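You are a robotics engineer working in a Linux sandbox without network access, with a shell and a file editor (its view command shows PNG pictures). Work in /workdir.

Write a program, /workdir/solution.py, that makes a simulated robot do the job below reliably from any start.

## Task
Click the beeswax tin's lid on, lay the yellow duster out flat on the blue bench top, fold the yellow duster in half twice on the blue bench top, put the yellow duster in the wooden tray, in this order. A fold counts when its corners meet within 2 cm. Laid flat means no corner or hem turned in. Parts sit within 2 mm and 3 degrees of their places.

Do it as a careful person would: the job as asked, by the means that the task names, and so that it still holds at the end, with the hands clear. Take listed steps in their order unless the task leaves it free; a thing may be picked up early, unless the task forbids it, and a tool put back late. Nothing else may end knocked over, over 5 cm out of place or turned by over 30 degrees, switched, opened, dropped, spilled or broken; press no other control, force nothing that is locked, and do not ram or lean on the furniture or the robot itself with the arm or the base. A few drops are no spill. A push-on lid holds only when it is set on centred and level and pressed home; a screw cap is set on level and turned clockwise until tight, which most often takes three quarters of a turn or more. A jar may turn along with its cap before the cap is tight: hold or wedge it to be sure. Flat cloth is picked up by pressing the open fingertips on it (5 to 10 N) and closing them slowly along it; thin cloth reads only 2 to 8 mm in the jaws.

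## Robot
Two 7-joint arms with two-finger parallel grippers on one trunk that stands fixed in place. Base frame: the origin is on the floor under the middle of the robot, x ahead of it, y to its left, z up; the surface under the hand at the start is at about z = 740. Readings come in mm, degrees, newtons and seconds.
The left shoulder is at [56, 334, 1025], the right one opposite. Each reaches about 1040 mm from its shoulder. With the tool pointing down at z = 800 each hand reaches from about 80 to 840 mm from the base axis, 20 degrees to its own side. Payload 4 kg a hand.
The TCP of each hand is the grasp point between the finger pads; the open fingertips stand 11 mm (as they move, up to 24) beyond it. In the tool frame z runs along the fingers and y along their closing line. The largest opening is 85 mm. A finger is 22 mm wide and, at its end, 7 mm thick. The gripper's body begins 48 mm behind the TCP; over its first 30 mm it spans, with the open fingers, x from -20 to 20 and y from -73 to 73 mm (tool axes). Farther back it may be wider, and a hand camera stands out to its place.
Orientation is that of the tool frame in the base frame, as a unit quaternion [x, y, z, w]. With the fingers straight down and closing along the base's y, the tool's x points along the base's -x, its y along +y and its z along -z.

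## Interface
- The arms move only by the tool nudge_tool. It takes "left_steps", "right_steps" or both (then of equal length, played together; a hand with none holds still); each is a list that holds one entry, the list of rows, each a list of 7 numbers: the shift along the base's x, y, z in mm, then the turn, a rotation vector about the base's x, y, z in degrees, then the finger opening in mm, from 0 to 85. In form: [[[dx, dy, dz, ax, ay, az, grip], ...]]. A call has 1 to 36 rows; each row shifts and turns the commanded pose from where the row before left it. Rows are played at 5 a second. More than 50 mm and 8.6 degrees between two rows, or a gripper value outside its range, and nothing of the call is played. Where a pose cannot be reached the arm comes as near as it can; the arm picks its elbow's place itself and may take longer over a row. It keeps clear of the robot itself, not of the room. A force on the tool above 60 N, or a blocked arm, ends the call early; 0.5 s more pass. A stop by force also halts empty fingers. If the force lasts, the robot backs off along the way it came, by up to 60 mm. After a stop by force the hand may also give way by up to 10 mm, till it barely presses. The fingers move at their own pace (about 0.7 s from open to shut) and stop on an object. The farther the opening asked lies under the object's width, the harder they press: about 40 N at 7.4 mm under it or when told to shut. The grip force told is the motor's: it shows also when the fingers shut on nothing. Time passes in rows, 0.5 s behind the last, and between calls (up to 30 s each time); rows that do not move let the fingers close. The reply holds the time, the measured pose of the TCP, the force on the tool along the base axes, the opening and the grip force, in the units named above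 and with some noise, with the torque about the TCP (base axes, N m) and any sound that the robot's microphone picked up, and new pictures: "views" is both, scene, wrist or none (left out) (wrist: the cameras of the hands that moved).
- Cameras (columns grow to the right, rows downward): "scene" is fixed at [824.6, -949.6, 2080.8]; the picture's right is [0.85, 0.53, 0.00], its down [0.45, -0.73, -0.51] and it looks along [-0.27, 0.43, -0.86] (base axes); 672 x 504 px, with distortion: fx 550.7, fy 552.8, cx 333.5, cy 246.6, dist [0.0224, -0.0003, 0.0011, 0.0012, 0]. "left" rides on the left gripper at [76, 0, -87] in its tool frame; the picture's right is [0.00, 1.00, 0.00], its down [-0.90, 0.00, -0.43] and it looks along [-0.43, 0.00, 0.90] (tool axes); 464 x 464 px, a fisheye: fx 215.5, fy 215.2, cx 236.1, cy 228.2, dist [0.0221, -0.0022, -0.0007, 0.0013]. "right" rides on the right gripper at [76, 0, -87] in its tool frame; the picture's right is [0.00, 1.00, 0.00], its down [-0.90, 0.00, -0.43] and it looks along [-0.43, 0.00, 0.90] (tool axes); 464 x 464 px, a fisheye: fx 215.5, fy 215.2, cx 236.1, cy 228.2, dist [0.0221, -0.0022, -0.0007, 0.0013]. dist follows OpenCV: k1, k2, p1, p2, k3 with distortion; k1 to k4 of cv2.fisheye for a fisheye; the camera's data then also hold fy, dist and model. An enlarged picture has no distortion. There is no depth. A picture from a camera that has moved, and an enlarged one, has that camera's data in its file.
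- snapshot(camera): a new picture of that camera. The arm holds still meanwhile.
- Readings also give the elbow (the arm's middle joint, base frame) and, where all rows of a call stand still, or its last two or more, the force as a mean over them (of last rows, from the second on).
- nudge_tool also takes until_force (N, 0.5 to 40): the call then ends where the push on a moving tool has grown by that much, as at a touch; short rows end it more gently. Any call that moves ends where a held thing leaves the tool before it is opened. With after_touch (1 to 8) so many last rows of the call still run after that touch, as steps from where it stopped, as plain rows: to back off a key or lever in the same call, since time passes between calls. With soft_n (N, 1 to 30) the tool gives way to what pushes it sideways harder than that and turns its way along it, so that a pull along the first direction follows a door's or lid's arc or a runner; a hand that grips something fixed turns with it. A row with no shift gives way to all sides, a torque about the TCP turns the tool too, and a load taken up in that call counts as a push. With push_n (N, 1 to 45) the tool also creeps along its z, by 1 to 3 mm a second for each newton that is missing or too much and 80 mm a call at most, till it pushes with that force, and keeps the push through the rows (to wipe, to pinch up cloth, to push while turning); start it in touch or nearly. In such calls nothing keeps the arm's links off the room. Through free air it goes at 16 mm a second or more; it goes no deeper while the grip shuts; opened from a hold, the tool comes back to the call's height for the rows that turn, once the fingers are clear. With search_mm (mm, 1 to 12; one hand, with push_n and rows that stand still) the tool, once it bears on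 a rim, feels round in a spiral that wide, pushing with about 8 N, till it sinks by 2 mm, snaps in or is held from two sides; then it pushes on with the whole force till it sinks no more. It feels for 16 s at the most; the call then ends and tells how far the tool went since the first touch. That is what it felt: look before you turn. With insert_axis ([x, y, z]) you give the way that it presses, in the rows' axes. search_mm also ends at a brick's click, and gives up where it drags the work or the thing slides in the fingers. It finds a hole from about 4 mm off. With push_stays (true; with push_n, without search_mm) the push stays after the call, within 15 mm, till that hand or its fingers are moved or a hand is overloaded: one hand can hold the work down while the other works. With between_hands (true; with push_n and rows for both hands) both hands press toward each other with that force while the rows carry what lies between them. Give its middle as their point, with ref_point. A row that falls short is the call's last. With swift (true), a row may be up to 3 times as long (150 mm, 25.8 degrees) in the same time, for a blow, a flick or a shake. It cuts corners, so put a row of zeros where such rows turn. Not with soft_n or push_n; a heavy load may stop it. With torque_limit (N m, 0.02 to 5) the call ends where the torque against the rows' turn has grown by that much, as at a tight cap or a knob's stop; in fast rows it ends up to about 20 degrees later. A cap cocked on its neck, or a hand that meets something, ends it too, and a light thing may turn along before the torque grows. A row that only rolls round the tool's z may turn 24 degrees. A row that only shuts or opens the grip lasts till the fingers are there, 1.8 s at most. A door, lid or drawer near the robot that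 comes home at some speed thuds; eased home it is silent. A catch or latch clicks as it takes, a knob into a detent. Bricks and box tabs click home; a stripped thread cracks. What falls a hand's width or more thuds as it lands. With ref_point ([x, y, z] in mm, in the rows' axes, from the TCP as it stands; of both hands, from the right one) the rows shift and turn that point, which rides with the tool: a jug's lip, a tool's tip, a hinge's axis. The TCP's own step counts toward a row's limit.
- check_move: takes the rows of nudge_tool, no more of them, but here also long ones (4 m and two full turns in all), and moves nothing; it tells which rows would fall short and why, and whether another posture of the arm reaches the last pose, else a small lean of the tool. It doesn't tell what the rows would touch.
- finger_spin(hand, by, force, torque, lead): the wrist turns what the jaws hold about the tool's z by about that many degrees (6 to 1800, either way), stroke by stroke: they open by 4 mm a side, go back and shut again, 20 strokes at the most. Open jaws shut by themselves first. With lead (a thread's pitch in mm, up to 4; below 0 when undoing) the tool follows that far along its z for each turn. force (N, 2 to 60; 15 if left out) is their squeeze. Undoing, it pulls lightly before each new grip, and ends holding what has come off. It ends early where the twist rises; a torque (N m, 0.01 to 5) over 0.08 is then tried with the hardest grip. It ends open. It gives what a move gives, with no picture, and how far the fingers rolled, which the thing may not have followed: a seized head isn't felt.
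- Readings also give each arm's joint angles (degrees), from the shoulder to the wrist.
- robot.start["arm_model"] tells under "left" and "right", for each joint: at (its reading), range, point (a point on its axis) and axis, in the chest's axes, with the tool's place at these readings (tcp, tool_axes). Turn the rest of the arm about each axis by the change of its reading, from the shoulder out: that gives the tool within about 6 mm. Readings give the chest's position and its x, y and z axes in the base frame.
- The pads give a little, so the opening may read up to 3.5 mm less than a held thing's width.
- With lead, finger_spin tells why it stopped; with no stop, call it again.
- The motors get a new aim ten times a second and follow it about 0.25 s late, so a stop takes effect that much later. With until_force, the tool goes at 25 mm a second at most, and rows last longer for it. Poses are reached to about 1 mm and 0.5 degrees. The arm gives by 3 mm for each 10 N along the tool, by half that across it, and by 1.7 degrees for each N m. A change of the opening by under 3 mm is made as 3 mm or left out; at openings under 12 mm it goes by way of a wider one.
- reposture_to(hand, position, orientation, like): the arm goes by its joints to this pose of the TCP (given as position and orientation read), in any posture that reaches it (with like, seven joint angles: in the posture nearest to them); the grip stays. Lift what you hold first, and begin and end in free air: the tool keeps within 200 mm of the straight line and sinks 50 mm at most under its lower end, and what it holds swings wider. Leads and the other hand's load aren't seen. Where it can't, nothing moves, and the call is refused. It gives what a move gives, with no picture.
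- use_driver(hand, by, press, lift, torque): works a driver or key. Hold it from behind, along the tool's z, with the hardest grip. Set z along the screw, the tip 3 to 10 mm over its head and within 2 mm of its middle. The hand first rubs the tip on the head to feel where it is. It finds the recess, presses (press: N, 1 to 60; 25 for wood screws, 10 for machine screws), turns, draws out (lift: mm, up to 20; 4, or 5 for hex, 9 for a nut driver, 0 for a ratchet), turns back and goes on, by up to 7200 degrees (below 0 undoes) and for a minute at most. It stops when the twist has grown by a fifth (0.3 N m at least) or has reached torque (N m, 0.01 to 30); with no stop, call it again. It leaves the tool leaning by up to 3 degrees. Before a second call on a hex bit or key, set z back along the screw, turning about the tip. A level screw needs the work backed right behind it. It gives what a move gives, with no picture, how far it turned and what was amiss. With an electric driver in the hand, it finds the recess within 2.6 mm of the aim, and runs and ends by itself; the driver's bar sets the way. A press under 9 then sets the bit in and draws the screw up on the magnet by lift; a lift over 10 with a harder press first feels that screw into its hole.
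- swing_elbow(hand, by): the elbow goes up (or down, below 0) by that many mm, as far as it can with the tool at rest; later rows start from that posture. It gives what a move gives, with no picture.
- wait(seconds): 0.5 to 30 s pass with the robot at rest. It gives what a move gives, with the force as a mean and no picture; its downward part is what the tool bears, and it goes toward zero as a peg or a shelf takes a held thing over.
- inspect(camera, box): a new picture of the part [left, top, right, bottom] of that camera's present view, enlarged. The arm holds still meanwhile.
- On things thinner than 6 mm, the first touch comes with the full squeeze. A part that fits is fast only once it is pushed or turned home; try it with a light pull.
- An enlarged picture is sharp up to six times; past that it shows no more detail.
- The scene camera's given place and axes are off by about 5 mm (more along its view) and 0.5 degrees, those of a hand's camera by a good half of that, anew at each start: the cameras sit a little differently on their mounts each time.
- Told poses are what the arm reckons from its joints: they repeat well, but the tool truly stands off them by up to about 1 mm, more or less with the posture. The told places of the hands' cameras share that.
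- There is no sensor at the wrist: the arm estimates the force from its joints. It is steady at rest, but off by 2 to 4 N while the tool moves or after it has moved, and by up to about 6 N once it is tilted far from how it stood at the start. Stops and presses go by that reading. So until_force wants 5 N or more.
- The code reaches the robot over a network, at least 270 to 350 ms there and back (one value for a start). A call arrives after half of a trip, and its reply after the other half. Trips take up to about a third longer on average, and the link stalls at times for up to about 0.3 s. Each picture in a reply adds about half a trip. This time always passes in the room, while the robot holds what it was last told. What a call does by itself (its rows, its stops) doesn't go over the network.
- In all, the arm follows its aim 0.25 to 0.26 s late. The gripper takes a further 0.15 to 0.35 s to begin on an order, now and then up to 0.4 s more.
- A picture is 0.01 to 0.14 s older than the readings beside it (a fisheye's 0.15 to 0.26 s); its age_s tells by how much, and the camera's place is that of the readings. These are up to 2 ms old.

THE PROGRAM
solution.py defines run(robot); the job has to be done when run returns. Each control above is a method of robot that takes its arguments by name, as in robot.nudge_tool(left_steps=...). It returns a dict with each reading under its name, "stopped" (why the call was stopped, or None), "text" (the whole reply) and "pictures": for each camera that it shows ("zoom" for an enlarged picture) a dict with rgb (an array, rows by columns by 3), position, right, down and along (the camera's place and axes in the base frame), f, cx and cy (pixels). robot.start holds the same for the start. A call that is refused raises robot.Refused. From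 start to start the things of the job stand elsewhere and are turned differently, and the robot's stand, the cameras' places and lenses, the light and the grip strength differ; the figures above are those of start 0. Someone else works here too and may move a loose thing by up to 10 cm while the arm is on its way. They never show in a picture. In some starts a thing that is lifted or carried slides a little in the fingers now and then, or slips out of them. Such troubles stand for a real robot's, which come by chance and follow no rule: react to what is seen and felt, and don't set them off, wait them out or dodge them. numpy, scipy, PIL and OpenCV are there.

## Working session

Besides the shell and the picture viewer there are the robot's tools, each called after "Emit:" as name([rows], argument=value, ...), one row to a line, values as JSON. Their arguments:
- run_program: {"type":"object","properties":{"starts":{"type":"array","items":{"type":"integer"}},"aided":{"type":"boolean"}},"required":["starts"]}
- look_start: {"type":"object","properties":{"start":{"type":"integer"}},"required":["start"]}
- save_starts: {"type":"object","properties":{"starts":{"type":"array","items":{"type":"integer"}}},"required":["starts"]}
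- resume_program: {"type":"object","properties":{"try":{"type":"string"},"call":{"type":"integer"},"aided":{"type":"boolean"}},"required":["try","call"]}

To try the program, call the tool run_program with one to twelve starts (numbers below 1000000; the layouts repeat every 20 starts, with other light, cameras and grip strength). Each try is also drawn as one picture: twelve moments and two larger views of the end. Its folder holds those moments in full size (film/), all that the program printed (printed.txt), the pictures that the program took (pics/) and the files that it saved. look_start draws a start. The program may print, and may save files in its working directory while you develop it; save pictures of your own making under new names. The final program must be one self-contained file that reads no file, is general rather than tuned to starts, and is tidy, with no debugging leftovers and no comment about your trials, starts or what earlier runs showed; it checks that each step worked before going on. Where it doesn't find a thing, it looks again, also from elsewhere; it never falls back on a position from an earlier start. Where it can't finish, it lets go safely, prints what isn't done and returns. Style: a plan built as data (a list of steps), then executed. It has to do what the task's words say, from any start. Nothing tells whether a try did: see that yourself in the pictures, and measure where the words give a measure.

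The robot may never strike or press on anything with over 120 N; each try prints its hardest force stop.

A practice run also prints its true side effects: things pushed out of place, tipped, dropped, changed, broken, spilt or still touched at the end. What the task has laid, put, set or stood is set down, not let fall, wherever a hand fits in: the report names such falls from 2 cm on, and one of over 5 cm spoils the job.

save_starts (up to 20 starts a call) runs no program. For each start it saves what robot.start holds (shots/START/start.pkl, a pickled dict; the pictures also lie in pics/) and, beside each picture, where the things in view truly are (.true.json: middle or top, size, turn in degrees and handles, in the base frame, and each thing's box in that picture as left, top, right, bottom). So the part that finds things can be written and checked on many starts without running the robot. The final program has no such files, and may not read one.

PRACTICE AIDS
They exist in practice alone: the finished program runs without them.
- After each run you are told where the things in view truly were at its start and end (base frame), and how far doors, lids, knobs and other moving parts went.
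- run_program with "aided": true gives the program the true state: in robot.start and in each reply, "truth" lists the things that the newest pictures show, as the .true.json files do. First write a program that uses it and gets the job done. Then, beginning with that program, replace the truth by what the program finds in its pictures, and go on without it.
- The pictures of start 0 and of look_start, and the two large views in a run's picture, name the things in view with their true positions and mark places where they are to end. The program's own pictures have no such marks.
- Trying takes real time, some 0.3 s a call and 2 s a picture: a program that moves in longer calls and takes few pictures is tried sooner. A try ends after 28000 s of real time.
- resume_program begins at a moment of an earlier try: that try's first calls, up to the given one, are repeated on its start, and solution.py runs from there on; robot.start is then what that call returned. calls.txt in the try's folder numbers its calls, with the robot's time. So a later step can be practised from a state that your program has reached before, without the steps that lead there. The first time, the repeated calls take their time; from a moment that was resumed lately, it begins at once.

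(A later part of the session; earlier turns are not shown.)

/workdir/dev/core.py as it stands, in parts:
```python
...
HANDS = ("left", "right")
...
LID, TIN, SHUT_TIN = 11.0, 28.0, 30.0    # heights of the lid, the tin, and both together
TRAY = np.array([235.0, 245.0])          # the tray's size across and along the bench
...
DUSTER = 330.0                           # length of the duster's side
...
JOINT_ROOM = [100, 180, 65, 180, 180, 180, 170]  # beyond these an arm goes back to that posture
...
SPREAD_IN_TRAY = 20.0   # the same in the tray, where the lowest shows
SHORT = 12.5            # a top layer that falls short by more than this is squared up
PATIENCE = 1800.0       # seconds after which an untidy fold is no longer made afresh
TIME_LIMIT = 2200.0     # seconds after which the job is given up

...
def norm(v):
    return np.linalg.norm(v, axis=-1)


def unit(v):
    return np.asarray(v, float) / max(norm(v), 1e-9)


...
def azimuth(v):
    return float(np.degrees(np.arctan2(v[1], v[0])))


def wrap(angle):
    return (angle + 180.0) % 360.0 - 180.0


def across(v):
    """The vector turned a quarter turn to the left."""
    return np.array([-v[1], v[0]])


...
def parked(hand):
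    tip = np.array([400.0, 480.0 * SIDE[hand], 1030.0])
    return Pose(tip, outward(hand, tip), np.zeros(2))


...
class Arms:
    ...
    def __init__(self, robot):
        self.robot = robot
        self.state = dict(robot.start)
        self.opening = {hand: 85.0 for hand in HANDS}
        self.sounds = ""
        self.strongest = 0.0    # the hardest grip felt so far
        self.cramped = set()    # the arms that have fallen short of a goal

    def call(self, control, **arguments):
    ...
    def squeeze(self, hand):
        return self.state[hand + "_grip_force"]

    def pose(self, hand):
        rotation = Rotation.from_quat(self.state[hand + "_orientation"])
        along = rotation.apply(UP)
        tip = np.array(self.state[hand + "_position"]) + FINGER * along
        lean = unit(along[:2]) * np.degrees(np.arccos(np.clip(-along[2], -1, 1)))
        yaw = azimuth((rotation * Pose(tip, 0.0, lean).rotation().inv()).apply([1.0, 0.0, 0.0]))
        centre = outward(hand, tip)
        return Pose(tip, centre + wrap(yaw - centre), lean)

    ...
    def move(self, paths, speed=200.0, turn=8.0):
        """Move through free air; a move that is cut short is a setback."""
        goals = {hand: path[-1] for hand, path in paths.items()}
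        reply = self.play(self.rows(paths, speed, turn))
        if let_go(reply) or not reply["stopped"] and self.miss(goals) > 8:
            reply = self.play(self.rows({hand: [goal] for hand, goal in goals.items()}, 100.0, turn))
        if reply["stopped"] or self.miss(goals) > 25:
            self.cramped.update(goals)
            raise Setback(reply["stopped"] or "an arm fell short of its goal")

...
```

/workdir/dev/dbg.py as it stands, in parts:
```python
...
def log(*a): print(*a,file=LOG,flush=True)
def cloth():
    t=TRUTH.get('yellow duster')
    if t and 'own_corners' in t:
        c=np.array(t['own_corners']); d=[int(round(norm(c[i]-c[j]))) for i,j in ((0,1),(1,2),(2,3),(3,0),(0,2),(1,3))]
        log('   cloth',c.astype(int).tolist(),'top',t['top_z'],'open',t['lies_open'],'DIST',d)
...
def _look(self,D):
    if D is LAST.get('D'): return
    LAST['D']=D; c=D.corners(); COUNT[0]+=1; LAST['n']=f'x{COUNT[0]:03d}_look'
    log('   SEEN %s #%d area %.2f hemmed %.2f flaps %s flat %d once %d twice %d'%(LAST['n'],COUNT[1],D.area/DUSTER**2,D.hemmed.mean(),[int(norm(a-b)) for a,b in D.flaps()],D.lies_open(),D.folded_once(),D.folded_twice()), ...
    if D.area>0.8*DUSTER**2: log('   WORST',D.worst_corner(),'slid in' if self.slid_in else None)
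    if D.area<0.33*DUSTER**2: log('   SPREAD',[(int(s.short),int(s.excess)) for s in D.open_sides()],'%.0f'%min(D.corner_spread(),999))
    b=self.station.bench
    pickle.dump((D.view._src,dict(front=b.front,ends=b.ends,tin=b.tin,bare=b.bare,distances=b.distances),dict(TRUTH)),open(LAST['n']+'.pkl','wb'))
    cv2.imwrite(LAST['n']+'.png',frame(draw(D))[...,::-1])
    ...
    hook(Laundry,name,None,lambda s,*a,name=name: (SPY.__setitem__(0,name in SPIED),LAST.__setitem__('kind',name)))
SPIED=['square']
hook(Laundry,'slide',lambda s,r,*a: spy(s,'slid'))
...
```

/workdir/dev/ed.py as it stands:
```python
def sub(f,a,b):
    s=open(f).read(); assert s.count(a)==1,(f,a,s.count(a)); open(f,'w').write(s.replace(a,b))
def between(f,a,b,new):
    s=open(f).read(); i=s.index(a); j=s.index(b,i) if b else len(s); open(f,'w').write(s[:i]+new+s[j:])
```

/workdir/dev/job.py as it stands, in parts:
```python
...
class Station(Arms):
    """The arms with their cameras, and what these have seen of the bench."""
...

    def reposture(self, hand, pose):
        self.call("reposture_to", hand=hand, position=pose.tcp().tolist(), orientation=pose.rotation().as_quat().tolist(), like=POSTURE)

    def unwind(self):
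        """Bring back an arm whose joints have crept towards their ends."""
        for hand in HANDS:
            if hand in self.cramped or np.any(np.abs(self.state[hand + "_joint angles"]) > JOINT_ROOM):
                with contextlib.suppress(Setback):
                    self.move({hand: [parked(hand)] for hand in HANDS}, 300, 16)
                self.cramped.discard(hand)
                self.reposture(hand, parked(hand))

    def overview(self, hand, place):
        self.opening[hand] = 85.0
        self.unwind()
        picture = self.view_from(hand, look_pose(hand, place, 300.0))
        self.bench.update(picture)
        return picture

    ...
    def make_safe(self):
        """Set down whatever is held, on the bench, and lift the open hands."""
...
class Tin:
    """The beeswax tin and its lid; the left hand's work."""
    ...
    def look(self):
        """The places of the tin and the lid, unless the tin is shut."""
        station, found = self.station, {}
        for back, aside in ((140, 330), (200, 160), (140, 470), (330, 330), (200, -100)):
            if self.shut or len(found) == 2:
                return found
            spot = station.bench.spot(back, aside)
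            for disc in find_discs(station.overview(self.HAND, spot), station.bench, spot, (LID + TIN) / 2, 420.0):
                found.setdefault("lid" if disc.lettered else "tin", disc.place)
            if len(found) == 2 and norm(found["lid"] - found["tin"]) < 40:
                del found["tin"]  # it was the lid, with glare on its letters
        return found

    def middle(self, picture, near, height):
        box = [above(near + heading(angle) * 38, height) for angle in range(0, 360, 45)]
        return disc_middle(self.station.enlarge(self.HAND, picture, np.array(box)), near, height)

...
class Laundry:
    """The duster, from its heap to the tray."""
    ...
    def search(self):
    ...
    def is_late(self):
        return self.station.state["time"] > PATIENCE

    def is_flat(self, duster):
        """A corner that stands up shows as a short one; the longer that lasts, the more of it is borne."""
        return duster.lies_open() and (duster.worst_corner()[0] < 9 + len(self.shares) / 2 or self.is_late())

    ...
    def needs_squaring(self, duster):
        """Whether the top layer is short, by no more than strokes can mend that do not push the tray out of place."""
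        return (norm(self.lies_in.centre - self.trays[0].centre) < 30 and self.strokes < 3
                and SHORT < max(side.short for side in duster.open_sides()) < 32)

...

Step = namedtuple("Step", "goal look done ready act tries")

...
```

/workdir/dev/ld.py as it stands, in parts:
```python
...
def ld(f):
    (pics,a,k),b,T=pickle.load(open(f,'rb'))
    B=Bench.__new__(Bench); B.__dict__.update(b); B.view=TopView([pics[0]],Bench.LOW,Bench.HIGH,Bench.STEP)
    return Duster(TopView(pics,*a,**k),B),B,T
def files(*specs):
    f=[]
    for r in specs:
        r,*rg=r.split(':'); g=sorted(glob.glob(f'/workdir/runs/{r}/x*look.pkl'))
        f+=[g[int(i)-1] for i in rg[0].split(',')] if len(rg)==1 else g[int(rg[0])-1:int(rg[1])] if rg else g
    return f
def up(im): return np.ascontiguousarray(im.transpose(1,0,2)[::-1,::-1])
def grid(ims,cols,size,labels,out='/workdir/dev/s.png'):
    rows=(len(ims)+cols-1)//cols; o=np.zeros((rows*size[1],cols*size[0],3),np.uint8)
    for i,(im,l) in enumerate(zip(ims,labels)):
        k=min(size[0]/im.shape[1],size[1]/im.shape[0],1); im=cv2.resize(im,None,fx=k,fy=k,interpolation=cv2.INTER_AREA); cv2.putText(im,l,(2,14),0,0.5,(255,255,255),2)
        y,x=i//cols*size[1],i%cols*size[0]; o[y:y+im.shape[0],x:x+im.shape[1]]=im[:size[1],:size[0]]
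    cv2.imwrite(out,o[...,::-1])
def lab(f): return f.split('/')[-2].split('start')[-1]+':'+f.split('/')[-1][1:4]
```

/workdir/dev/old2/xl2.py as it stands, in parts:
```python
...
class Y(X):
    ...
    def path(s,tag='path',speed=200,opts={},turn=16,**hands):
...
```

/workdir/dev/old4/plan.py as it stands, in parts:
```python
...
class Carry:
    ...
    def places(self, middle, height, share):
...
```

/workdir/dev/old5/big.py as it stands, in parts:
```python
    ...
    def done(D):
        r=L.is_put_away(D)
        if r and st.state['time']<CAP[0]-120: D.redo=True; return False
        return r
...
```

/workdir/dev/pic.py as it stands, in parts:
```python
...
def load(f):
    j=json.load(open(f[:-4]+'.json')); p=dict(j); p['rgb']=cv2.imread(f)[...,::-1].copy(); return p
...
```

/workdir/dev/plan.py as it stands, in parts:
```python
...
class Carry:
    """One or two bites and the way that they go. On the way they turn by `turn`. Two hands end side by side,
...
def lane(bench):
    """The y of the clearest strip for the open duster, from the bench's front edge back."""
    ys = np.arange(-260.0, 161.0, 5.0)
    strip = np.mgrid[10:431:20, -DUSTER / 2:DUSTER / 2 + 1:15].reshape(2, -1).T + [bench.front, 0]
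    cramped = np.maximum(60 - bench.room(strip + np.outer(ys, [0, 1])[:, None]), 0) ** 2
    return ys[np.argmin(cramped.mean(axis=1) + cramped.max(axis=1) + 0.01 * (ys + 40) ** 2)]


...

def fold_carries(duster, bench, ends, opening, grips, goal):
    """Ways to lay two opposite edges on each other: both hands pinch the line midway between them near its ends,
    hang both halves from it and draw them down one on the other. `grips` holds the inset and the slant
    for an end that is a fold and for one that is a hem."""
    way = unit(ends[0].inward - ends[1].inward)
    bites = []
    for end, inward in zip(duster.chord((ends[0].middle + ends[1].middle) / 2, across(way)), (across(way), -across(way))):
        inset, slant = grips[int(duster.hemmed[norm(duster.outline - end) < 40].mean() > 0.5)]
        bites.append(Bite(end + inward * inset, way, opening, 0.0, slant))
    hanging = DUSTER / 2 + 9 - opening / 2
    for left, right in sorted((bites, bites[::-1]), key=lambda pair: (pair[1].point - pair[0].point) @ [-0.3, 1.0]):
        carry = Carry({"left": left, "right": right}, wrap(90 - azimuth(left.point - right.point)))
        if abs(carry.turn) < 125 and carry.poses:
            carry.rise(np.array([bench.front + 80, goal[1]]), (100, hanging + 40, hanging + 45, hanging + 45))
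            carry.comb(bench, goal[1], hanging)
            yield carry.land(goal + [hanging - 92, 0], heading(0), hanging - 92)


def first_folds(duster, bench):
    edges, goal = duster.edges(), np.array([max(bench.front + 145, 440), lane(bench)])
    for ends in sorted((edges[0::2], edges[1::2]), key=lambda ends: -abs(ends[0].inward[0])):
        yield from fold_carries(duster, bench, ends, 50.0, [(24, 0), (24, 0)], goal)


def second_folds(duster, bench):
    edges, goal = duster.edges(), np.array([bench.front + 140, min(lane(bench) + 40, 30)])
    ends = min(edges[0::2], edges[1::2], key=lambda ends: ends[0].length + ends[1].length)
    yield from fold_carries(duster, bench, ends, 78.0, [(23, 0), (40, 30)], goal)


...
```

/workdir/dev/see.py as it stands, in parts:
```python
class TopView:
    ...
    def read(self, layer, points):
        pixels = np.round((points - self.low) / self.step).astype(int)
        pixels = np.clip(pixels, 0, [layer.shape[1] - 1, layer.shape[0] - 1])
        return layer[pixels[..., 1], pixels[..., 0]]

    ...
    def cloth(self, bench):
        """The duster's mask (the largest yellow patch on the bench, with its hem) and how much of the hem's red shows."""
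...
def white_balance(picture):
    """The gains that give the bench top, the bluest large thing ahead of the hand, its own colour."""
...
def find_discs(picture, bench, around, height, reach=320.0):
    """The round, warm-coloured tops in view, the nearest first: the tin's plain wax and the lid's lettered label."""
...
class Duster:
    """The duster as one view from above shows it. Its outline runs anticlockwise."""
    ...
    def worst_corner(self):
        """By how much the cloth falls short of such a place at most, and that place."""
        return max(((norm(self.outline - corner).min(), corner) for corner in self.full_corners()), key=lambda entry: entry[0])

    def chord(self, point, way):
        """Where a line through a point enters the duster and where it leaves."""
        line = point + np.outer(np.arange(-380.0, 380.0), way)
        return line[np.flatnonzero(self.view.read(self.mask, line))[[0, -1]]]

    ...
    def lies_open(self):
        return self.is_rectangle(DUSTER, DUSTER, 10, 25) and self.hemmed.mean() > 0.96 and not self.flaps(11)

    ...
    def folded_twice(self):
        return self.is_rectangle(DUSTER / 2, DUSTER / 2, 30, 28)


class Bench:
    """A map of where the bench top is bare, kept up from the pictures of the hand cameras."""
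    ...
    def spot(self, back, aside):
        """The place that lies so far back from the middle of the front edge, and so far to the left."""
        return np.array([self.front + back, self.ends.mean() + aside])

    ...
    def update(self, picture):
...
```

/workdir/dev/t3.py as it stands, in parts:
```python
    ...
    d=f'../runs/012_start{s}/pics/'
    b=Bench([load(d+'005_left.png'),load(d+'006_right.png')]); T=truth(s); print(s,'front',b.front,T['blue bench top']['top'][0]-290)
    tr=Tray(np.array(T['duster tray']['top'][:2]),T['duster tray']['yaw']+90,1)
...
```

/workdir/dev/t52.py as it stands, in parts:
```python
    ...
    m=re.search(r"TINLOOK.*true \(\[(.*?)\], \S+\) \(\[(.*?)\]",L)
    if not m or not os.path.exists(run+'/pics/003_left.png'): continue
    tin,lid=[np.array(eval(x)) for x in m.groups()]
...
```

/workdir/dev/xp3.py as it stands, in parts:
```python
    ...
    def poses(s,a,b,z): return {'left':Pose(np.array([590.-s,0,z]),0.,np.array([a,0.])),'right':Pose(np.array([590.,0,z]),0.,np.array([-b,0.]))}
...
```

View /workdir/dev/s.png

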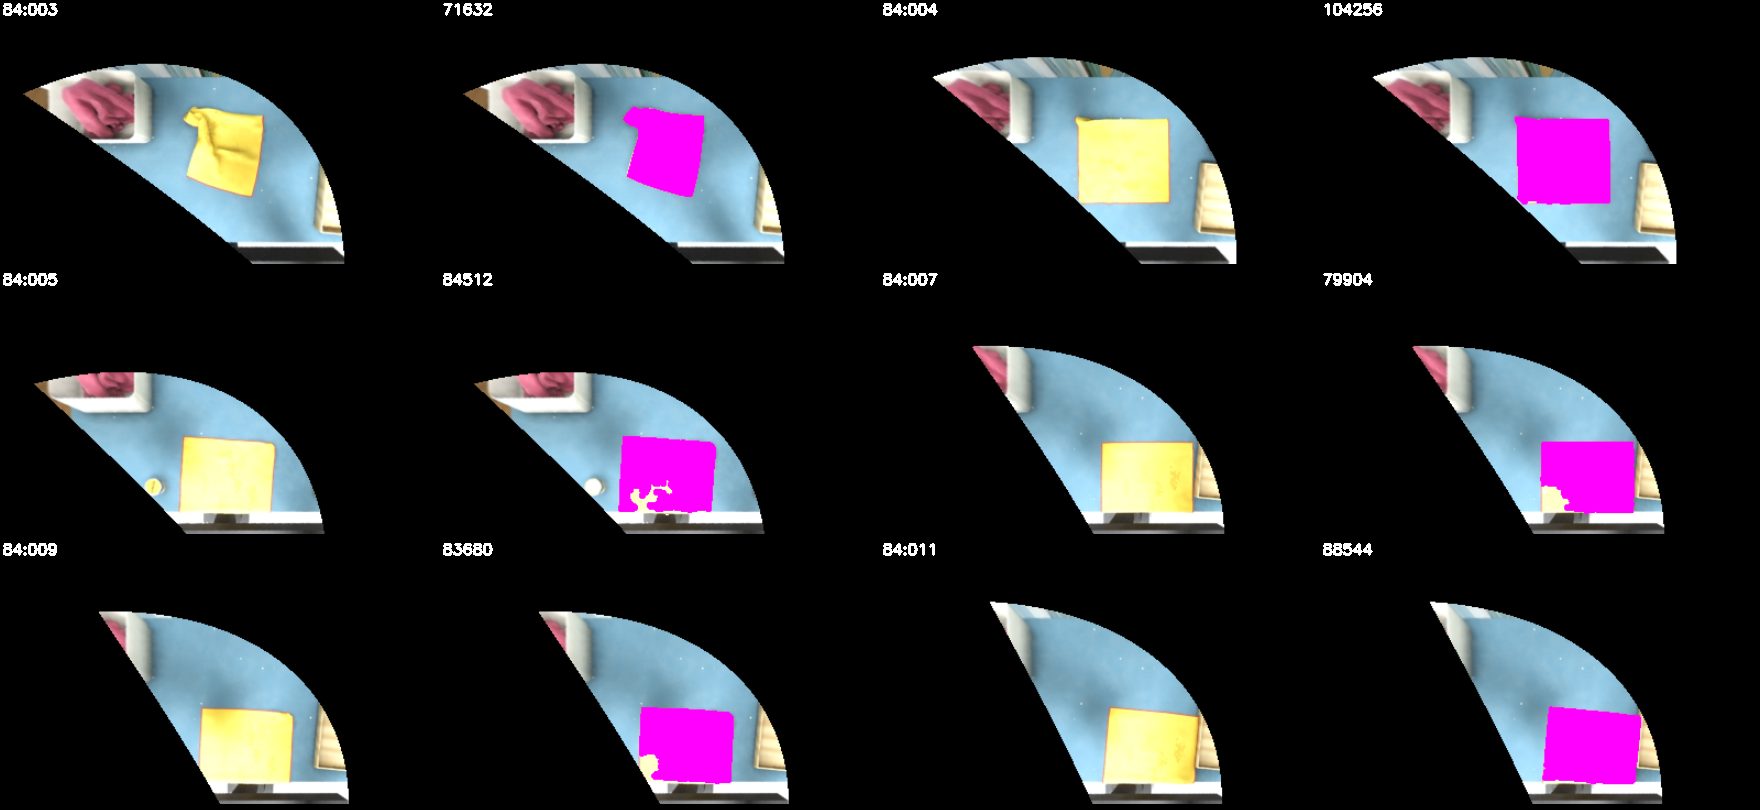

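```bash
cd /workdir/dev; cat > t55.py <<'EOF'
import glob,re,os,numpy as np,sys
np.set_printoptions(precision=0,suppress=True,linewidth=220)
R=[]
for run in sorted(glob.glob('/workdir/runs/04[5-7]_start*')+glob.glob('/workdir/runs/054_start*')):
    L=open(run+'/log.txt').read().split('   SEEN ')[1:]
    for a,b in zip(L,L[1:]):
        if 'CARRY fold_again' not in a or 'SETBACK' in a: continue
        c0=np.array(eval(re.search(r'cloth (\[\[.*?\]\])',a).group(1)),float); c=np.array(eval(re.search(r'cloth (\[\[.*?\]\])',b).group(1)),float)
        m=re.search(r'CARRY fold_again turn (\S+).*left bite \[\s*(\S+)\s+(\S+?)\s*\].*right bite \[\s*(\S+)\s+(\S+?)\s*\]',a); turn=float(m.group(1)); l=np.array([float(m.group(2)),float(m.group(3))]); r=np.array([float(m.group(4)),float(m.group(5))])
        u=(l-r)/np.linalg.norm(l-r); f=np.array([u[1],-u[0]])  # becomes +x
        s=(c0[:,:2]-(l+r)/2)@f   # >0: ends on top (far side)
        order=np.lexsort((c0[:,2],s>0))
        hemleft=((c0[:,:2]-(l+r)/2)@u).mean()>0
        d=c[order]-c.mean(0); 
        if not hemleft: d[:,1]*=-1
        D=np.linalg.norm(c[:,None]-c,axis=-1).max(); D2=np.linalg.norm((c[:,None]-c)[...,:2],axis=-1).max()
        sp=re.search(r'SPREAD (.*)',b); gaps=re.findall(r'\[pinch\].*? g(\S+)/(\S+) .*? g(\S+)/(\S+)',a)[-1]
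        imb=s[s>0].mean()+s[s<0].mean()
        print(os.path.basename(run)[1:].replace('_start',':'),b[:4],'L' if hemleft else 'R','%3.0f %3.0f'%(D,D2),'imb %3.0f'%imb,'dx',d[:,0],'dy',d[:,1],'z',c[order,2]-741,'g',gaps[0],gaps[2],sp.group(1) if sp else '')
        R.append((D,d,imb))
A=np.array([r[1] for r in R if r[0]<45]); np.set_printoptions(precision=1)
print(len(R),len(A)); print('median dx',np.median(A[...,0],0),'sd',A[...,0].std(0)); print('median dy',np.median(A[...,1],0),'sd',A[...,1].std(0))
top=A[:,2:].mean(1)-A[:,:2].mean(1); print('top-bottom',np.median(top,0),top.mean(0),top.std(0))
pickle=__import__('pickle'); pickle.dump(R,open('f2.pkl','wb'))
EOF
python3 t55.py
```

```text
45:41 x007 L  18  18 imb   0 dx [-6.  0. -2.  8.] dy [-8.  5. -2.  4.] z [1. 7. 0. 0.] g 2.4 3.5 9
45:42 x008 L  30  30 imb  -8 dx [  3.   2. -15.  10.] dy [  8.  10. -15.  -3.] z [0. 1. 0. 0.] g 4.0 3.6 26
45:43 x013 L  18  17 imb  -4 dx [-7.  6. -5.  7.] dy [-1. -1. -5.  7.] z [9. 7. 7. 0.] g 2.8 2.8 14
45:44 x011 L  21  21 imb   1 dx [-12.   2.   0.  10.] dy [ 0.  0. -3.  2.] z [0. 4. 1. 0.] g 3.0 3.4 7
45:45 x009 L  27  27 imb   7 dx [  4.   2. -13.   6.] dy [  7.   9. -13.  -4.] z [0. 6. 0. 0.] g 2.9 4.3 30
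45:46 x007 R  11  10 imb  -3 dx [-3. -4.  1.  6.] dy [ 1.  1. -3.  2.] z [3. 5. 1. 0.] g 3.5 5.2 3
45:47 x010 L  99  99 imb  -2 dx [-24.  13. -25.  35.] dy [-38.  38. -39.  40.] z [10.  5.  0.  0.] g 2.0 5.2 68
45:49 x010 L  34  33 imb  -2 dx [-3.  1.  2.  1.] dy [ 13.  18. -15. -15.] z [9. 8. 2. 0.] g 4.1 3.6 46
45:50 x007 L  21  21 imb   8 dx [-4.  8. -6.  0.] dy [-4. 12. -4. -4.] z [1. 1. 0. 0.] g 4.4 6.5 28
45:51 x010 L 105 105 imb  -6 dx [-26.  20. -24.  30.] dy [-44.  32. -34.  44.] z [8. 2. 1. 0.] g 2.1 3.7 64
46:52 x012 L  13  13 imb   5 dx [-7.  2.  0.  5.] dy [-4.  0.  3.  0.] z [2. 5. 1. 0.] g 4.0 4.0 7
46:53 x012 L  63  63 imb   3 dx [  6.   7. -28.  15.] dy [ -5.  15. -28.  18.] z [11.  7.  0.  3.] g 10.5 4.5 75
46:54 x007 L  44  43 imb  -3 dx [  3.   3. -19.  13.] dy [  8.   8. -22.   6.] z [4. 5. 6. 0.] g 4.1 3.6 46
46:54 x013 L  30  29 imb   2 dx [  2.   3. -15.   9.] dy [  5.   7. -14.   2.] z [ 0. 12.  0.  1.] g 4.1 5.6 24
46:56 x009 L  29  28 imb   2 dx [-6. 11. -5.  1.] dy [-8. 14. -5. -1.] z [1. 8. 1. 0.] g 4.0 4.0 28
46:57 x008 L  11  11 imb  -0 dx [-1. -3. -3.  7.] dy [-2.  2. -2.  2.] z [2. 3. 0. 0.] g 4.0 3.6 7
46:58 x008 L  16  15 imb   1 dx [-6.  3. -3.  7.] dy [-2.  2. -4.  5.] z [ 5. 10.  0.  0.] g 4.0 4.0 5
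46:61 x009 L  23  23 imb -16 dx [-6. -6. -4. 15.] dy [-3. -2. -1.  7.] z [2. 4. 2. 0.] g 4.3 3.6 13
46:62 x011 L  19  18 imb  -7 dx [-8. -7.  6.  8.] dy [ 4.  4. -8. -2.] z [0. 7. 1. 0.] g 4.0 3.6 12
46:63 x011 L  33  32 imb   0 dx [-19.   5.   3.  10.] dy [ -5. -10.   6.   9.] z [ 7. 27.  0.  0.] g 3.6 6.8 16
47:66 x017 L  28  28 imb  -1 dx [-10.  -7.   1.  16.] dy [-4. -4.  4.  4.] z [0. 3. 0. 0.] g 4.4 3.9 10
47:67 x018 L  43  43 imb  -4 dx [-6. -4.  2.  8.] dy [-18. -20.  16.  21.] z [7. 8. 3. 0.] g 3.5 4.0 63
47:69 x008 L  19  19 imb   1 dx [-10.  -3.   5.   8.] dy [-3.  2. -2.  4.] z [0. 7. 1. 0.] g 4.4 3.7 16
47:70 x010 L  76  76 imb  -0 dx [-24.  -4. -24.  51.] dy [-12.  10.   6.  -6.] z [2. 1. 0. 0.] g 3.1 4.0 36
47:70 x017 L  16  16 imb   1 dx [-8. -2.  0.  8.] dy [ 0.  2. -4.  2.] z [ 1. 11.  0.  0.] g 3.6 3.6 10
47:71 x020 L  16  16 imb   4 dx [-5. 10. -5.  1.] dy [-2.  2. -2.  2.] z [9. 5. 7. 0.] g 4.4 4.0 11
47:72 x009 L  18  11 imb  -4 dx [-4. -2.  0.  6.] dy [ 1.  1. -4.  2.] z [ 3. 15.  1.  0.] g 6.1 3.7 2
47:73 x010 L  34  34 imb  -1 dx [-12.  -0.  -4.  17.] dy [-11.  -1.   4.   7.] z [3. 3. 0. 0.] g 3.6 3.6 20
47:74 x018 L  20  19 imb   5 dx [-6. 10. -7.  3.] dy [-4.  6. -2.  0.] z [3. 8. 1. 1.] g 4.0 3.6 10
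54:76 x014 L  14  13 imb   2 dx [-4. -6.  2.  8.] dy [-1. -0. -1.  3.] z [1. 3. 0. 0.] g 3.7 3.7 [(1, 7), (1, 5)] 7
54:76 x022 L  29  29 imb  -5 dx [-9. -7. -1. 18.] dy [-5. -3.  3.  5.] z [0. 4. 1. 2.] g 3.7 3.3 [(7, 13), (0, 9)] 18
54:77 x011 L  14  10 imb   0 dx [-6.  3. -1.  3.] dy [ 1. -3.  1.  2.] z [ 2. 12.  1.  0.] g 4.2 4.2 [(2, 8), (7, 8)] 11
54:78 x008 L  43  42 imb   1 dx [-10.  -2.   3.   8.] dy [-20. -14.  16.  18.] z [ 7. 11.  1.  0.] g 3.6 4.3 [(21, 23), (7, 4)] 32
54:78 x016 L  16  13 imb   4 dx [-4. -5.  2.  7.] dy [ 1.  3. -2. -1.] z [7. 9. 1. 0.] g 4.0 4.0 [(1, 6), (1, 2)] 5
54:81 x007 L  10  10 imb   2 dx [-3. -2. -2.  7.] dy [-0. -0. -1.  2.] z [2. 5. 1. 0.] g 4.1 4.3 [(0, 6), (1, 6)] 6
54:81 x018 L  24  23 imb  -0 dx [  1.   0. -10.   8.] dy [  5.   7. -13.   2.] z [0. 9. 0. 2.] g 13.3 4.3 [(1, 12), (7, 13)] 20
54:82 x007 L  22  22 imb  -4 dx [-9. -8.  6. 12.] dy [-2. -5.  4.  4.] z [3. 5. 1. 0.] g 4.4 3.6 [(4, 7), (2, 6)] 9
54:82 x019 L  24  24 imb  -7 dx [  2.   0. -13.  10.] dy [  5.   8. -11.  -3.] z [0. 4. 0. 0.] g 3.6 4.1 [(2, 14), (7, 10)] 20
54:83 x008 L  13  13 imb   3 dx [-6.  2. -2.  6.] dy [ 0.  2. -4.  2.] z [2. 4. 0. 0.] g 7.3 7.3 [(1, 7), (7, 0)] 9
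54:83 x023 L  76  76 imb   8 dx [ 19.  -6. -16.   3.] dy [-51.  21.  10.  21.] z [3. 2. 0. 0.] g 3.3 3.6 [(0, 7), (4, 14)] 18
54:85 x010 R  17  17 imb  -1 dx [-9.  5. -5.  8.] dy [ 2.  5. -6. -0.] z [1. 4. 2. 0.] g 6.0 3.6 [(7, 8), (2, 7)] 10
54:85 x022 L  26  26 imb  -6 dx [-13.  -4.   7.  10.] dy [-6. -3.  4.  6.] z [0. 4. 1. 0.] g 3.6 3.6 [(7, 11), (6, 12)] 18
54:86 x009 L  19  18 imb   0 dx [-2. -7. -1.  9.] dy [-2. -4.  0.  5.] z [4. 4. 3. 0.] g 7.5 3.2 [(6, 10), (0, -2)] 10
54:86 x022 L  21  21 imb   2 dx [-6. 10. -2. -2.] dy [ 2. 10. -8. -4.] z [0. 0. 2. 0.] g 4.5 3.5 [(0, 19), (11, 10)] 26
54:87 x014 L  26  21 imb   5 dx [-10.  -2.   5.   7.] dy [-6. -6.  6.  6.] z [ 4. 21.  2.  0.] g 3.6 3.6 [(7, 8), (7, 8)] 11
54:87 x023 L  33  33 imb   4 dx [-18.  -4.  10.  11.] dy [-10.  -2.   6.   5.] z [0. 5. 2. 0.] g 3.6 3.1 [(7, 11), (12, 18)] 26
46 41
median dx [-6.2  0.2 -1.2  7.5] sd [5.1 5.1 6.3 4.3]
median dy [-1.5  1.5 -2.5  2. ] sd [6.2 7.1 7.6 5.7]
top-bottom [ 6.  0. -3.] [ 5.8  0.2 -4. ] [ 7.6 12.3  3.3]
```

```bash
cd /workdir/dev; python3 - <<'EOF'
import pickle,numpy as np
R=pickle.load(open('f2.pkl','rb')); A=np.array([r[1] for r in R])
for dy in (-2,0,2,4):
  out=[]
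  for dl in (0,2,4,5,6,8,10):
    B=A.copy(); B[:,:2,0]+=dl; B[:,:2,1]+=dy
    D=np.linalg.norm(B[:,:,None]-B[:,None],axis=-1).max((1,2)); out.append((dl,int((D<=20).sum()),int((D<=17).sum()),round(float(np.minimum(D,30).mean()),1)))
  print(dy,out)
EOF
grep -h 'CARRY fold_again' ../runs/054_start8[12]/log.txt | cut -c1-300; python3 - <<'EOF'
import glob,re,os,numpy as np
np.set_printoptions(precision=0,suppress=True,linewidth=220)
T=[]
for run in sorted(glob.glob('/workdir/runs/04[5-7]_start*')+glob.glob('/workdir/runs/054_start*')):
    L=open(run+'/log.txt').read().split('   SEEN ')[1:]
    for a,b in zip(L,L[1:]):
        if 'CARRY fold_once' not in a or 'SETBACK' in a: continue
        c0=np.array(eval(re.search(r'cloth (\[\[.*?\]\])',a).group(1)),float); c=np.array(eval(re.search(r'cloth (\[\[.*?\]\])',b).group(1)),float)
        far=c0[:,0]>c0[:,0].mean(); left=c0[:,1]>c0[:,1].mean()
        try: d=[c[~far&s][0]-c[far&s][0] for s in (left,~left)]
        except: continue
        if max(map(np.linalg.norm,d))<20: T.append(np.ravel(d))
T=np.array(T); np.set_printoptions(precision=1); print(len(T),'near minus far corner after fold 1: left xyz, right xyz',T.mean(0),np.median(T,0),T.std(0))
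EOF
```

```text
-2 [(0, 20, 11, 22.7), (2, 19, 13, 22.1), (4, 19, 15, 21.8), (5, 19, 16, 21.8), (6, 19, 16, 21.7), (8, 18, 14, 21.8), (10, 19, 15, 22.1)]
0 [(0, 18, 11, 22.6), (2, 19, 13, 22.1), (4, 20, 15, 21.8), (5, 19, 16, 21.8), (6, 19, 16, 21.7), (8, 19, 16, 21.8), (10, 20, 15, 22.0)]
2 [(0, 17, 11, 22.6), (2, 20, 14, 22.2), (4, 19, 15, 22.0), (5, 19, 15, 21.9), (6, 19, 16, 21.8), (8, 20, 16, 21.9), (10, 19, 14, 22.2)]
4 [(0, 17, 11, 22.9), (2, 19, 14, 22.4), (4, 18, 13, 22.2), (5, 19, 15, 22.1), (6, 19, 15, 22.1), (8, 19, 15, 22.1), (10, 19, 13, 22.4)]
   CARRY fold_again turn -90 width 0 left bite [423.   29.5] az 90 yaw 0 lean [30.  0.] -> [517.   86.9 759.7] yaw -90; right bite [529.   29.6] az 90 yaw 0 lean [0. 0.] -> [517. -23. 754.] yaw -90;
   CARRY fold_again turn -91 width 0 left bite [424.5  28. ] az 91 yaw 1 lean [32.   0.4] -> [517.   86.9 759.7] yaw -90; right bite [530.5  29.4] az 91 yaw 1 lean [0. 0.] -> [517. -23. 754.] yaw -90;
   CARRY fold_again turn -91 width 0 left bite [465.2 -91.4] az 91 yaw 1 lean [30.   0.3] -> [561.  -24.1 759.7] yaw -90; right bite [569.2 -90.5] az 91 yaw 1 lean [0. 0.] -> [ 561. -132.  754.] yaw -90;
   CARRY fold_again turn -91 width 0 left bite [ 466.4 -121.7] az 91 yaw 1 lean [30.   0.4] -> [561.  -49.1 759.7] yaw -90; right bite [ 570.4 -120.3] az 91 yaw 1 lean [0. 0.] -> [ 561. -157.  754.] yaw -90;
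44 near minus far corner after fold 1: left xyz, right xyz [ 0.3 -1.4  2.9 -0.5  1.4  4. ] [ 0.  -0.5  2.   0.   1.   2. ] [3.6 4.3 2.9 3.1 4.  3.8]
```

```bash
cd /workdir/dev; python3 - <<'EOF'
from ed import *
sub('see.py','''    def chord(self, point, way):''','''    def shortfall(self):
        """That, and how much a diagonal lacks for the area covered. Both grow where a corner stands up."""
        corners = self.corners()
        return self.worst_corner()[0] + np.sqrt(2 * self.area) - norm(corners[:2] - corners[2:]).min()

    def chord(self, point, way):''')
sub('job.py','''        """A corner that stands up shows as a short one; the longer that lasts, the more of it is borne."""
        return duster.lies_open() and (duster.worst_corner()[0] < 9 + len(self.shares) / 2 or self.is_late())''','''        """The longer a corner goes on standing up, the more of that is borne."""
        return duster.lies_open() and (duster.shortfall() < 15.5 + 0.6 * len(self.shares) or self.is_late())''')
sub('job.py','self.strokes < 3','self.strokes < 4')
sub('core.py','SHORT = 12.5  ','SHORT = 10.5  ')
sub('plan.py','def fold_carries(duster, bench, ends, opening, grips, goal):','def fold_carries(duster, bench, ends, opening, grips, goal, bias=0.0):')
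sub('plan.py','''    for an end that is a fold and for one that is a hem."""''','''    for an end that is a fold and for one that is a hem; the lower half is given `bias` more cloth."""''')
sub('plan.py','''        carry = Carry({"left": left, "right": right}, wrap(90 - azimuth(left.point - right.point)))
        if abs(carry.turn) < 125''','''        shift = bias * across(unit(left.point - right.point))
        carry = Carry({hand: bite._replace(point=bite.point + shift) for hand, bite in zip(HANDS, (left, right))},
                      wrap(90 - azimuth(left.point - right.point)))
        if abs(carry.turn) < 125''')
sub('plan.py','[(23, 0), (40, 30)], goal)','[(23, 0), (40, 30)], goal, 2.5)')
between('job.py','Step = namedtuple(',None,'''Step = namedtuple("Step", "goal look done ready act tries otherwise", defaults=[None])


def make_plan(station):
    """Each step looks; if it is done the next follows, if it cannot begin the one before is taken up again.
    After three setbacks in a row, it does what is given as `otherwise`."""
    tin, laundry = Tin(station), Laundry(station)
    look, afresh = laundry.look, laundry.spread

    def always(_):
        return True

    return [
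        Step("find the bench", lambda: station.bench, bool, always, station.survey, 3),
        Step("click the tin's lid on", tin.look, lambda _: tin.shut, always, tin.close, 8),
        Step("lay the duster out flat", look, laundry.is_flat, always, laundry.spread, 120),
        Step("fold the duster in half", look, Duster.folded_once, laundry.is_flat, laundry.fold_once, 24, afresh),
        Step("fold the duster in half again", look, laundry.is_folded, Duster.folded_once, laundry.fold_again, 20, afresh),
        Step("put the duster in the tray", look, laundry.is_put_away, laundry.is_folded, laundry.put_away, 12, afresh),
        Step("square the duster's corners", look, laundry.is_squared, laundry.is_put_away, laundry.square, 24),
    ]


def run(robot):
    station = Station(robot)
    plan = make_plan(station)
    tries = [0] * len(plan)
    index = setbacks = 0
    while index < len(plan):
        step = plan[index]
        try:
            sight = step.look()
            if step.done(sight):
                index += 1
            elif not step.ready(sight):
                index -= 1
            elif tries[index] >= step.tries or station.state["time"] > TIME_LIMIT:
                break
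            else:
                (step.otherwise if step.otherwise and setbacks >= 3 else step.act)(sight)
                tries[index] += 1
                setbacks = 0
        except (Setback, robot.Refused) as trouble:
            print(f"{step.goal}: {trouble}")
            tries[index] += 1
            setbacks += 1
            with contextlib.suppress(Setback, robot.Refused):
                station.make_safe()
            if tries[index] > step.tries or station.state["time"] > TIME_LIMIT:
                break
        except DeadEnd as trouble:
            print(f"{step.goal}: {trouble}")
            break
    with contextlib.suppress(Setback, robot.Refused):
        station.move({hand: [parked(hand)] for hand in HANDS})
    print("Not done: " + "; ".join(step.goal for step in plan[index:]) if plan[index:] else "Done.")
''')
EOF
./mk.sh core.py see.py plan.py job.py; python3 -m pyflakes ../solution.py
python3 - <<'EOF'
import glob,re,os,numpy as np
for run in sorted(glob.glob('/workdir/runs/054_start*')):
    for b in open(run+'/log.txt').read().split('   SEEN ')[1:]:
        if 'IN TRAY True' in b or ('SPREAD' in b and 'FINISHED' in b):
            print(os.path.basename(run),b[:4],re.search(r'DIST (.*)',b).group(1),re.search(r'SPREAD (.*)',b).group(1), re.findall('CALIB.*',b), re.findall(r'\[slide\].*r:(\S+ \S+ \S+ F\S+ \S+ \S+)',b)[:1])
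EOF
cat > t56.py <<'EOF'
from ld import *
D,B,T=ld(files('054_start81:6')[0])
for c in second_folds(D,B): print(c.turn,{h:b.point for h,b in c.bites.items()},{h:p.tip for h,p in c.poses.items()})
D,B,T=ld(files('054_start81:5')[0]); print(D.shortfall())
for c in first_folds(D,B): print(c.turn,{h:b.point for h,b in c.bites.items()})
EOF
python3 t56.py; grep 'CARRY fold' ../runs/054_start81/log.txt | head -2 | cut -c1-250
```

```text
054_start76 x015 [4, 4, 5, 5, 4, 3] [(1, 8), (4, -3)] 8 [] []
054_start76 x023 [9, 4, 9, 1, 8, 10] [(6, 13), (0, 0)] 15 [] []
054_start77 x012 [2, 3, 20, 20, 4, 20] [(4, 7), (13, 1)] 14 ['CALIB right [-1.3  3.   0. ]'] []
054_start77 x013 [2, 3, 20, 20, 4, 20] [(3, 7), (13, 0)] 15 [] ['[490.0, -329.4, 774.0] F[-0.4, -3.9, 2.9]']
054_start77 x014 [1, 4, 11, 12, 4, 11] [(5, 8), (6, 1)] 10 [] []
054_start78 x017 [2, 9, 3, 12, 11, 10] [(1, 11), (1, 4)] 12 [] []
054_start81 x008 [7, 2, 5, 4, 8, 3] [(0, 10), (3, 2)] 11 [] []
054_start82 x008 [12, 5, 10, 4, 9, 12] [(4, 9), (4, -5)] 10 [] []
054_start83 x009 [3, 5, 21, 18, 5, 16] [(14, 9), (9, -3)] 17 ['CALIB right [ 1.9 -1.5  0. ]'] []
054_start83 x010 [3, 5, 21, 18, 5, 16] [(14, 9), (8, -5)] 16 [] ['[526.7, -396.6, 773.6] F[-5.4, -1.2, 4.5]']
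054_start83 x011 [1, 2, 12, 10, 3, 10] [(5, 7), (8, -6)] 10 [] []
054_start83 x024 [73, 70, 13, 5, 15, 75] [(1, 9), (15, 8)] 17 [] ['[479.0, -338.4, 773.2] F[-2.7, -3.3, 3.0]']
054_start83 x025 [74, 74, 11, 4, 11, 77] [(1, 12), (7, 2)] 15 [] []
054_start85 x011 [5, 7, 25, 21, 8, 24] [(19, 5), (2, 9)] 21 ['CALIB right [-0.3  1.6  0. ]'] []
054_start85 x012 [5, 7, 25, 21, 8, 24] [(19, 5), (2, 9)] 22 [] ['[453.1, -253.0, 773.5] F[-1.4, -3.1, 6.0]']
054_start85 x013 [2, 7, 15, 16, 6, 17] [(11, 3), (3, 10)] 16 [] ['[456.2, -252.5, 773.7] F[-0.9, -2.4, 4.4]']
054_start85 x014 [3, 6, 8, 9, 4, 10] [(5, 2), (4, 10)] 12 [] []
054_start86 x010 [35, 28, 4, 7, 10, 30] [(25, 4), (6, -9)] 26 ['CALIB right [-2.6 -2.7  0. ]'] []
054_start86 x011 [35, 28, 4, 7, 10, 30] [(25, 4), (6, -9)] 26 [] ['[624.1, -367.7, 772.6] F[-3.3, -2.2, 4.4]']
054_start86 x012 [27, 25, 5, 4, 9, 26] [(18, -1), (5, -7)] 19 [] ['[628.2, -364.6, 772.6] F[-4.2, -1.0, 5.2]']
054_start86 x013 [26, 21, 8, 4, 12, 25] [(14, -2), (4, -7)] 15 [] ['[633.4, -359.6, 773.1] F[-3.2, -2.0, 4.8]']
054_start86 x014 [17, 6, 8, 3, 11, 14] [(1, 2), (1, -6)] 1 [] []
054_start87 x015 [31, 25, 13, 5, 11, 28] [(7, 8), (16, 5)] 18 ['CALIB right [-1.3  1.7  0. ]'] []
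054_start87 x016 [31, 25, 13, 5, 11, 28] [(8, 8), (16, 5)] 18 [] ['[539.6, -358.4, 772.9] F[-0.6, -0.8, 2.8]']
054_start87 x017 [27, 23, 11, 5, 8, 24] [(6, 10), (7, 0)] 13 [] []
-90.07018247749397 {'left': array([423.,  27.]), 'right': array([529.,  27.])} {'left': array([423.,  27., 741.]), 'right': array([529.,  27., 735.])}
89.92981752250603 {'left': array([529.,  32.]), 'right': array([423.,  32.])} {'left': array([529.,  32., 735.]), 'right': array([423.,  32., 741.])}
10.389397781736875
1.6930673220078631 {'left': array([525., 171.]), 'right': array([ 516., -120.])}
-88.31537618035324 {'left': array([374.,  30.]), 'right': array([666.,  21.])}
91.68462381964679 {'left': array([666.,  21.]), 'right': array([374.,  30.])}
   CARRY fold_once turn 2 width 0 left bite [524.6 171.2] az 178 yaw -92 lean [-0. -0.] -> [536.  175.5 754. ] yaw -90; right bite [ 516.  -119.7] az 178 yaw 88 lean [0. 0.] -> [ 536.  -115.5  754. ] yaw 90;
   CARRY fold_again turn -90 width 0 left bite [423.   29.5] az 90 yaw 0 lean [30.  0.] -> [517.   86.9 759.7] yaw -90; right bite [529.   29.6] az 90 yaw 0 lean [0. 0.] -> [517. -23. 754.] yaw -90;
python3.13: No module named pyflakes
```

```bash
cd /workdir/dev; python3 - <<'EOF'
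from ed import *
sub('core.py','PATIENCE = 1800.0','PATIENCE = 1700.0')
sub('core.py','TIME_LIMIT = 2200.0','TIME_LIMIT = 2000.0')
sub('dbg.py',"SPIED=['square']","SPIED=[]")
sub('dbg.py',"log('   WORST',D.worst_corner(),","log('   WORST',D.worst_corner(),'shortfall %.1f'%D.shortfall(),")
EOF
mkdir -p old11; cp core.py see.py plan.py job.py old11/
./mk.sh core.py see.py plan.py job.py; cat > t57.py <<'EOF'
# offline check of the changed code paths
from ld import *
import solution,json
from PIL import Image
def pic(f,g=np.ones(3)):
    d=json.load(open(f[:-4]+'.json')); d={k:(np.array(v) if isinstance(v,list) else v) for k,v in d.items()}
    rgb=np.array(Image.open(f).convert('RGB'))*g; rgb[...,2]/=np.maximum(rgb[...,1]/255,1); d['rgb']=np.clip(rgb,0,255).astype(np.uint8); return d
r='/workdir/runs/054_start80/pics/'; g=white_balance(pic(r+'003_left.png')); gr=white_balance(pic(r+'006_right.png'))
B=Bench([pic(r+'007_left.png',g),pic(r+'008_right.png',gr)])
for n in ('013','015','054','085','087','090','092'): print(n,find_discs(pic(r+n+'_left.png',g),B,B.spot(140,330),19.5,420.))
r='/workdir/runs/054_start84/pics/'; g=white_balance(pic(r+'003_left.png')); gr=white_balance(pic(r+'006_right.png'))
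B=Bench([pic(r+'007_left.png',g),pic(r+'008_right.png',gr)]); B.update(pic(r+'010_right.png',gr)); B.update(pic(r+'013_left.png',g)); B.tin=np.array([323.,220]); out=[]
for f in files('054_start84:1:11'):
    B.update(pickle.load(open(f,'rb'))[0][0][0]); out.append(lane(B))
print('lanes',out)
for f in files('054_start86:10,14','054_start83:9','047_start68:3,5,6','054_start84:5,6,7'):
    D,_,T=ld(f); print(lab(f),round(D.area/DUSTER**2,2),T['yellow duster']['lies_open'],D.lies_open(),D.folded_twice())
class Rb:
    Refused=KeyError
    start={'time':0,**{h+'_joint angles':[73,73,102,81,-71,117,-175] for h in HANDS},**{h+'_position':[400,0,900] for h in HANDS},**{h+'_orientation':[0,1,0,0] for h in HANDS},**{h+'_grip_force':0 for h in HANDS}}
    def nudge_tool(s,**k): print('nudge'); return dict(stopped=None,text='')
    def reposture_to(s,**k): print('reposture',k['hand']); return dict(stopped=None,text='')
S=Station(Rb()); S.unwind(); print(S.cramped)
EOF
python3 t57.py
```

```text
013 [Disc(place=array([344., 337.]), lettered=True), Disc(place=array([401.,  66.]), lettered=False)]
015 [Disc(place=array([348., 330.]), lettered=True), Disc(place=array([402.,  69.]), lettered=False)]
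054 [Disc(place=array([348., 244.]), lettered=True), Disc(place=array([401.,  67.]), lettered=False)]
085 [Disc(place=array([401.,  67.]), lettered=False)]
087 [Disc(place=array([310., 196.]), lettered=True), Disc(place=array([402.,  70.]), lettered=False)]
090 [Disc(place=array([306., 202.]), lettered=False), Disc(place=array([400.,  66.]), lettered=False)]
092 [Disc(place=array([400.,  67.]), lettered=False)]
lanes [np.float64(-45.0), np.float64(-40.0), np.float64(-40.0), np.float64(-40.0), np.float64(-40.0), np.float64(-170.0), np.float64(-40.0), np.float64(-40.0), np.float64(-135.0), np.float64(-110.0), np.float64(-110.0)]
86:010 0.24 0.23 False True
86:014 0.25 0.23 False True
83:009 0.26 0.24 False True
68:003 0.69 0.67 False False
68:005 1.04 1.0 True False
68:006 1.04 1.0 True False
84:005 0.78 0.83 False False
84:006 1.07 1.0 True False
84:007 0.8 0.77 False False
nudge
nudge
reposture left
nudge
nudge
reposture right
{'left'}
```

```bash
cd /workdir/dev; python3 - <<'EOF'
from ed import *
between('job.py','    def unwind(self):','    def overview(','''    def unwind(self):
        """Bring back an arm that has got stuck, or whose joints have crept towards their ends."""
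        wound = [hand for hand in HANDS if self.stuck or np.any(np.abs(self.state[hand + "_joint angles"]) > JOINT_ROOM)]
        if wound:
            with contextlib.suppress(Setback):
                self.move({hand: [parked(hand)] for hand in HANDS}, 300, 16)
        self.stuck = False
        for hand in wound:
            self.reposture(hand, parked(hand))

''')
sub('core.py','''        self.cramped = set()    # the arms that have fallen short of a goal
''','''        self.stuck = False      # whether a move has fallen short of its goal
''')
sub('core.py','self.cramped.update(goals)','self.stuck = True')
between('job.py','        station, found = self.station, {}\n','    def middle(self','''        station, found, discs = self.station, {}, []
        for back, aside in ((140, 330), (200, 160), (140, 470), (330, 330), (200, -100)):
            if self.shut or len(found) == 2:
                break
            spot = station.bench.spot(back, aside)
            discs += find_discs(station.overview(self.HAND, spot), station.bench, spot, (LID + TIN) / 2, 420.0)
            lids = [disc.place for disc in discs if disc.lettered]  # glare may hide the letters in some views
            tins = [disc.place for disc in discs if all(norm(disc.place - lid) > 40 for lid in lids)]
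            found = {name: places[0] for name, places in (("lid", lids), ("tin", tins)) if places}
        return found

''')
EOF
./mk.sh core.py see.py plan.py job.py; cat > t58.py <<'EOF'
exec(open('t57.py').read().split("r='/workdir/runs/054_start80")[0])
r='/workdir/runs/054_start84/pics/'; g=white_balance(pic(r+'003_left.png')); gr=white_balance(pic(r+'006_right.png'))
B=Bench([pic(r+'007_left.png',g),pic(r+'008_right.png',gr)]); B.update(pic(r+'010_right.png',gr)); B.update(pic(r+'013_left.png',g)); B.tin=np.array([323.,220]); ims=[];Ls=[]
for f in files('054_start84:1:12'):
    B.update(pickle.load(open(f,'rb'))[0][0][0]); im=B.view.rgb.copy(); im[~B.view.seen]=40; im[~B.bare]//=3; im[~B.bare,0]+=150; ims.append(up(im)); Ls.append(lab(f)+' lane %d'%lane(B))
grid(ims,4,(400,240),Ls)
EOF
python3 t58.py
```

```text
(no output)
```

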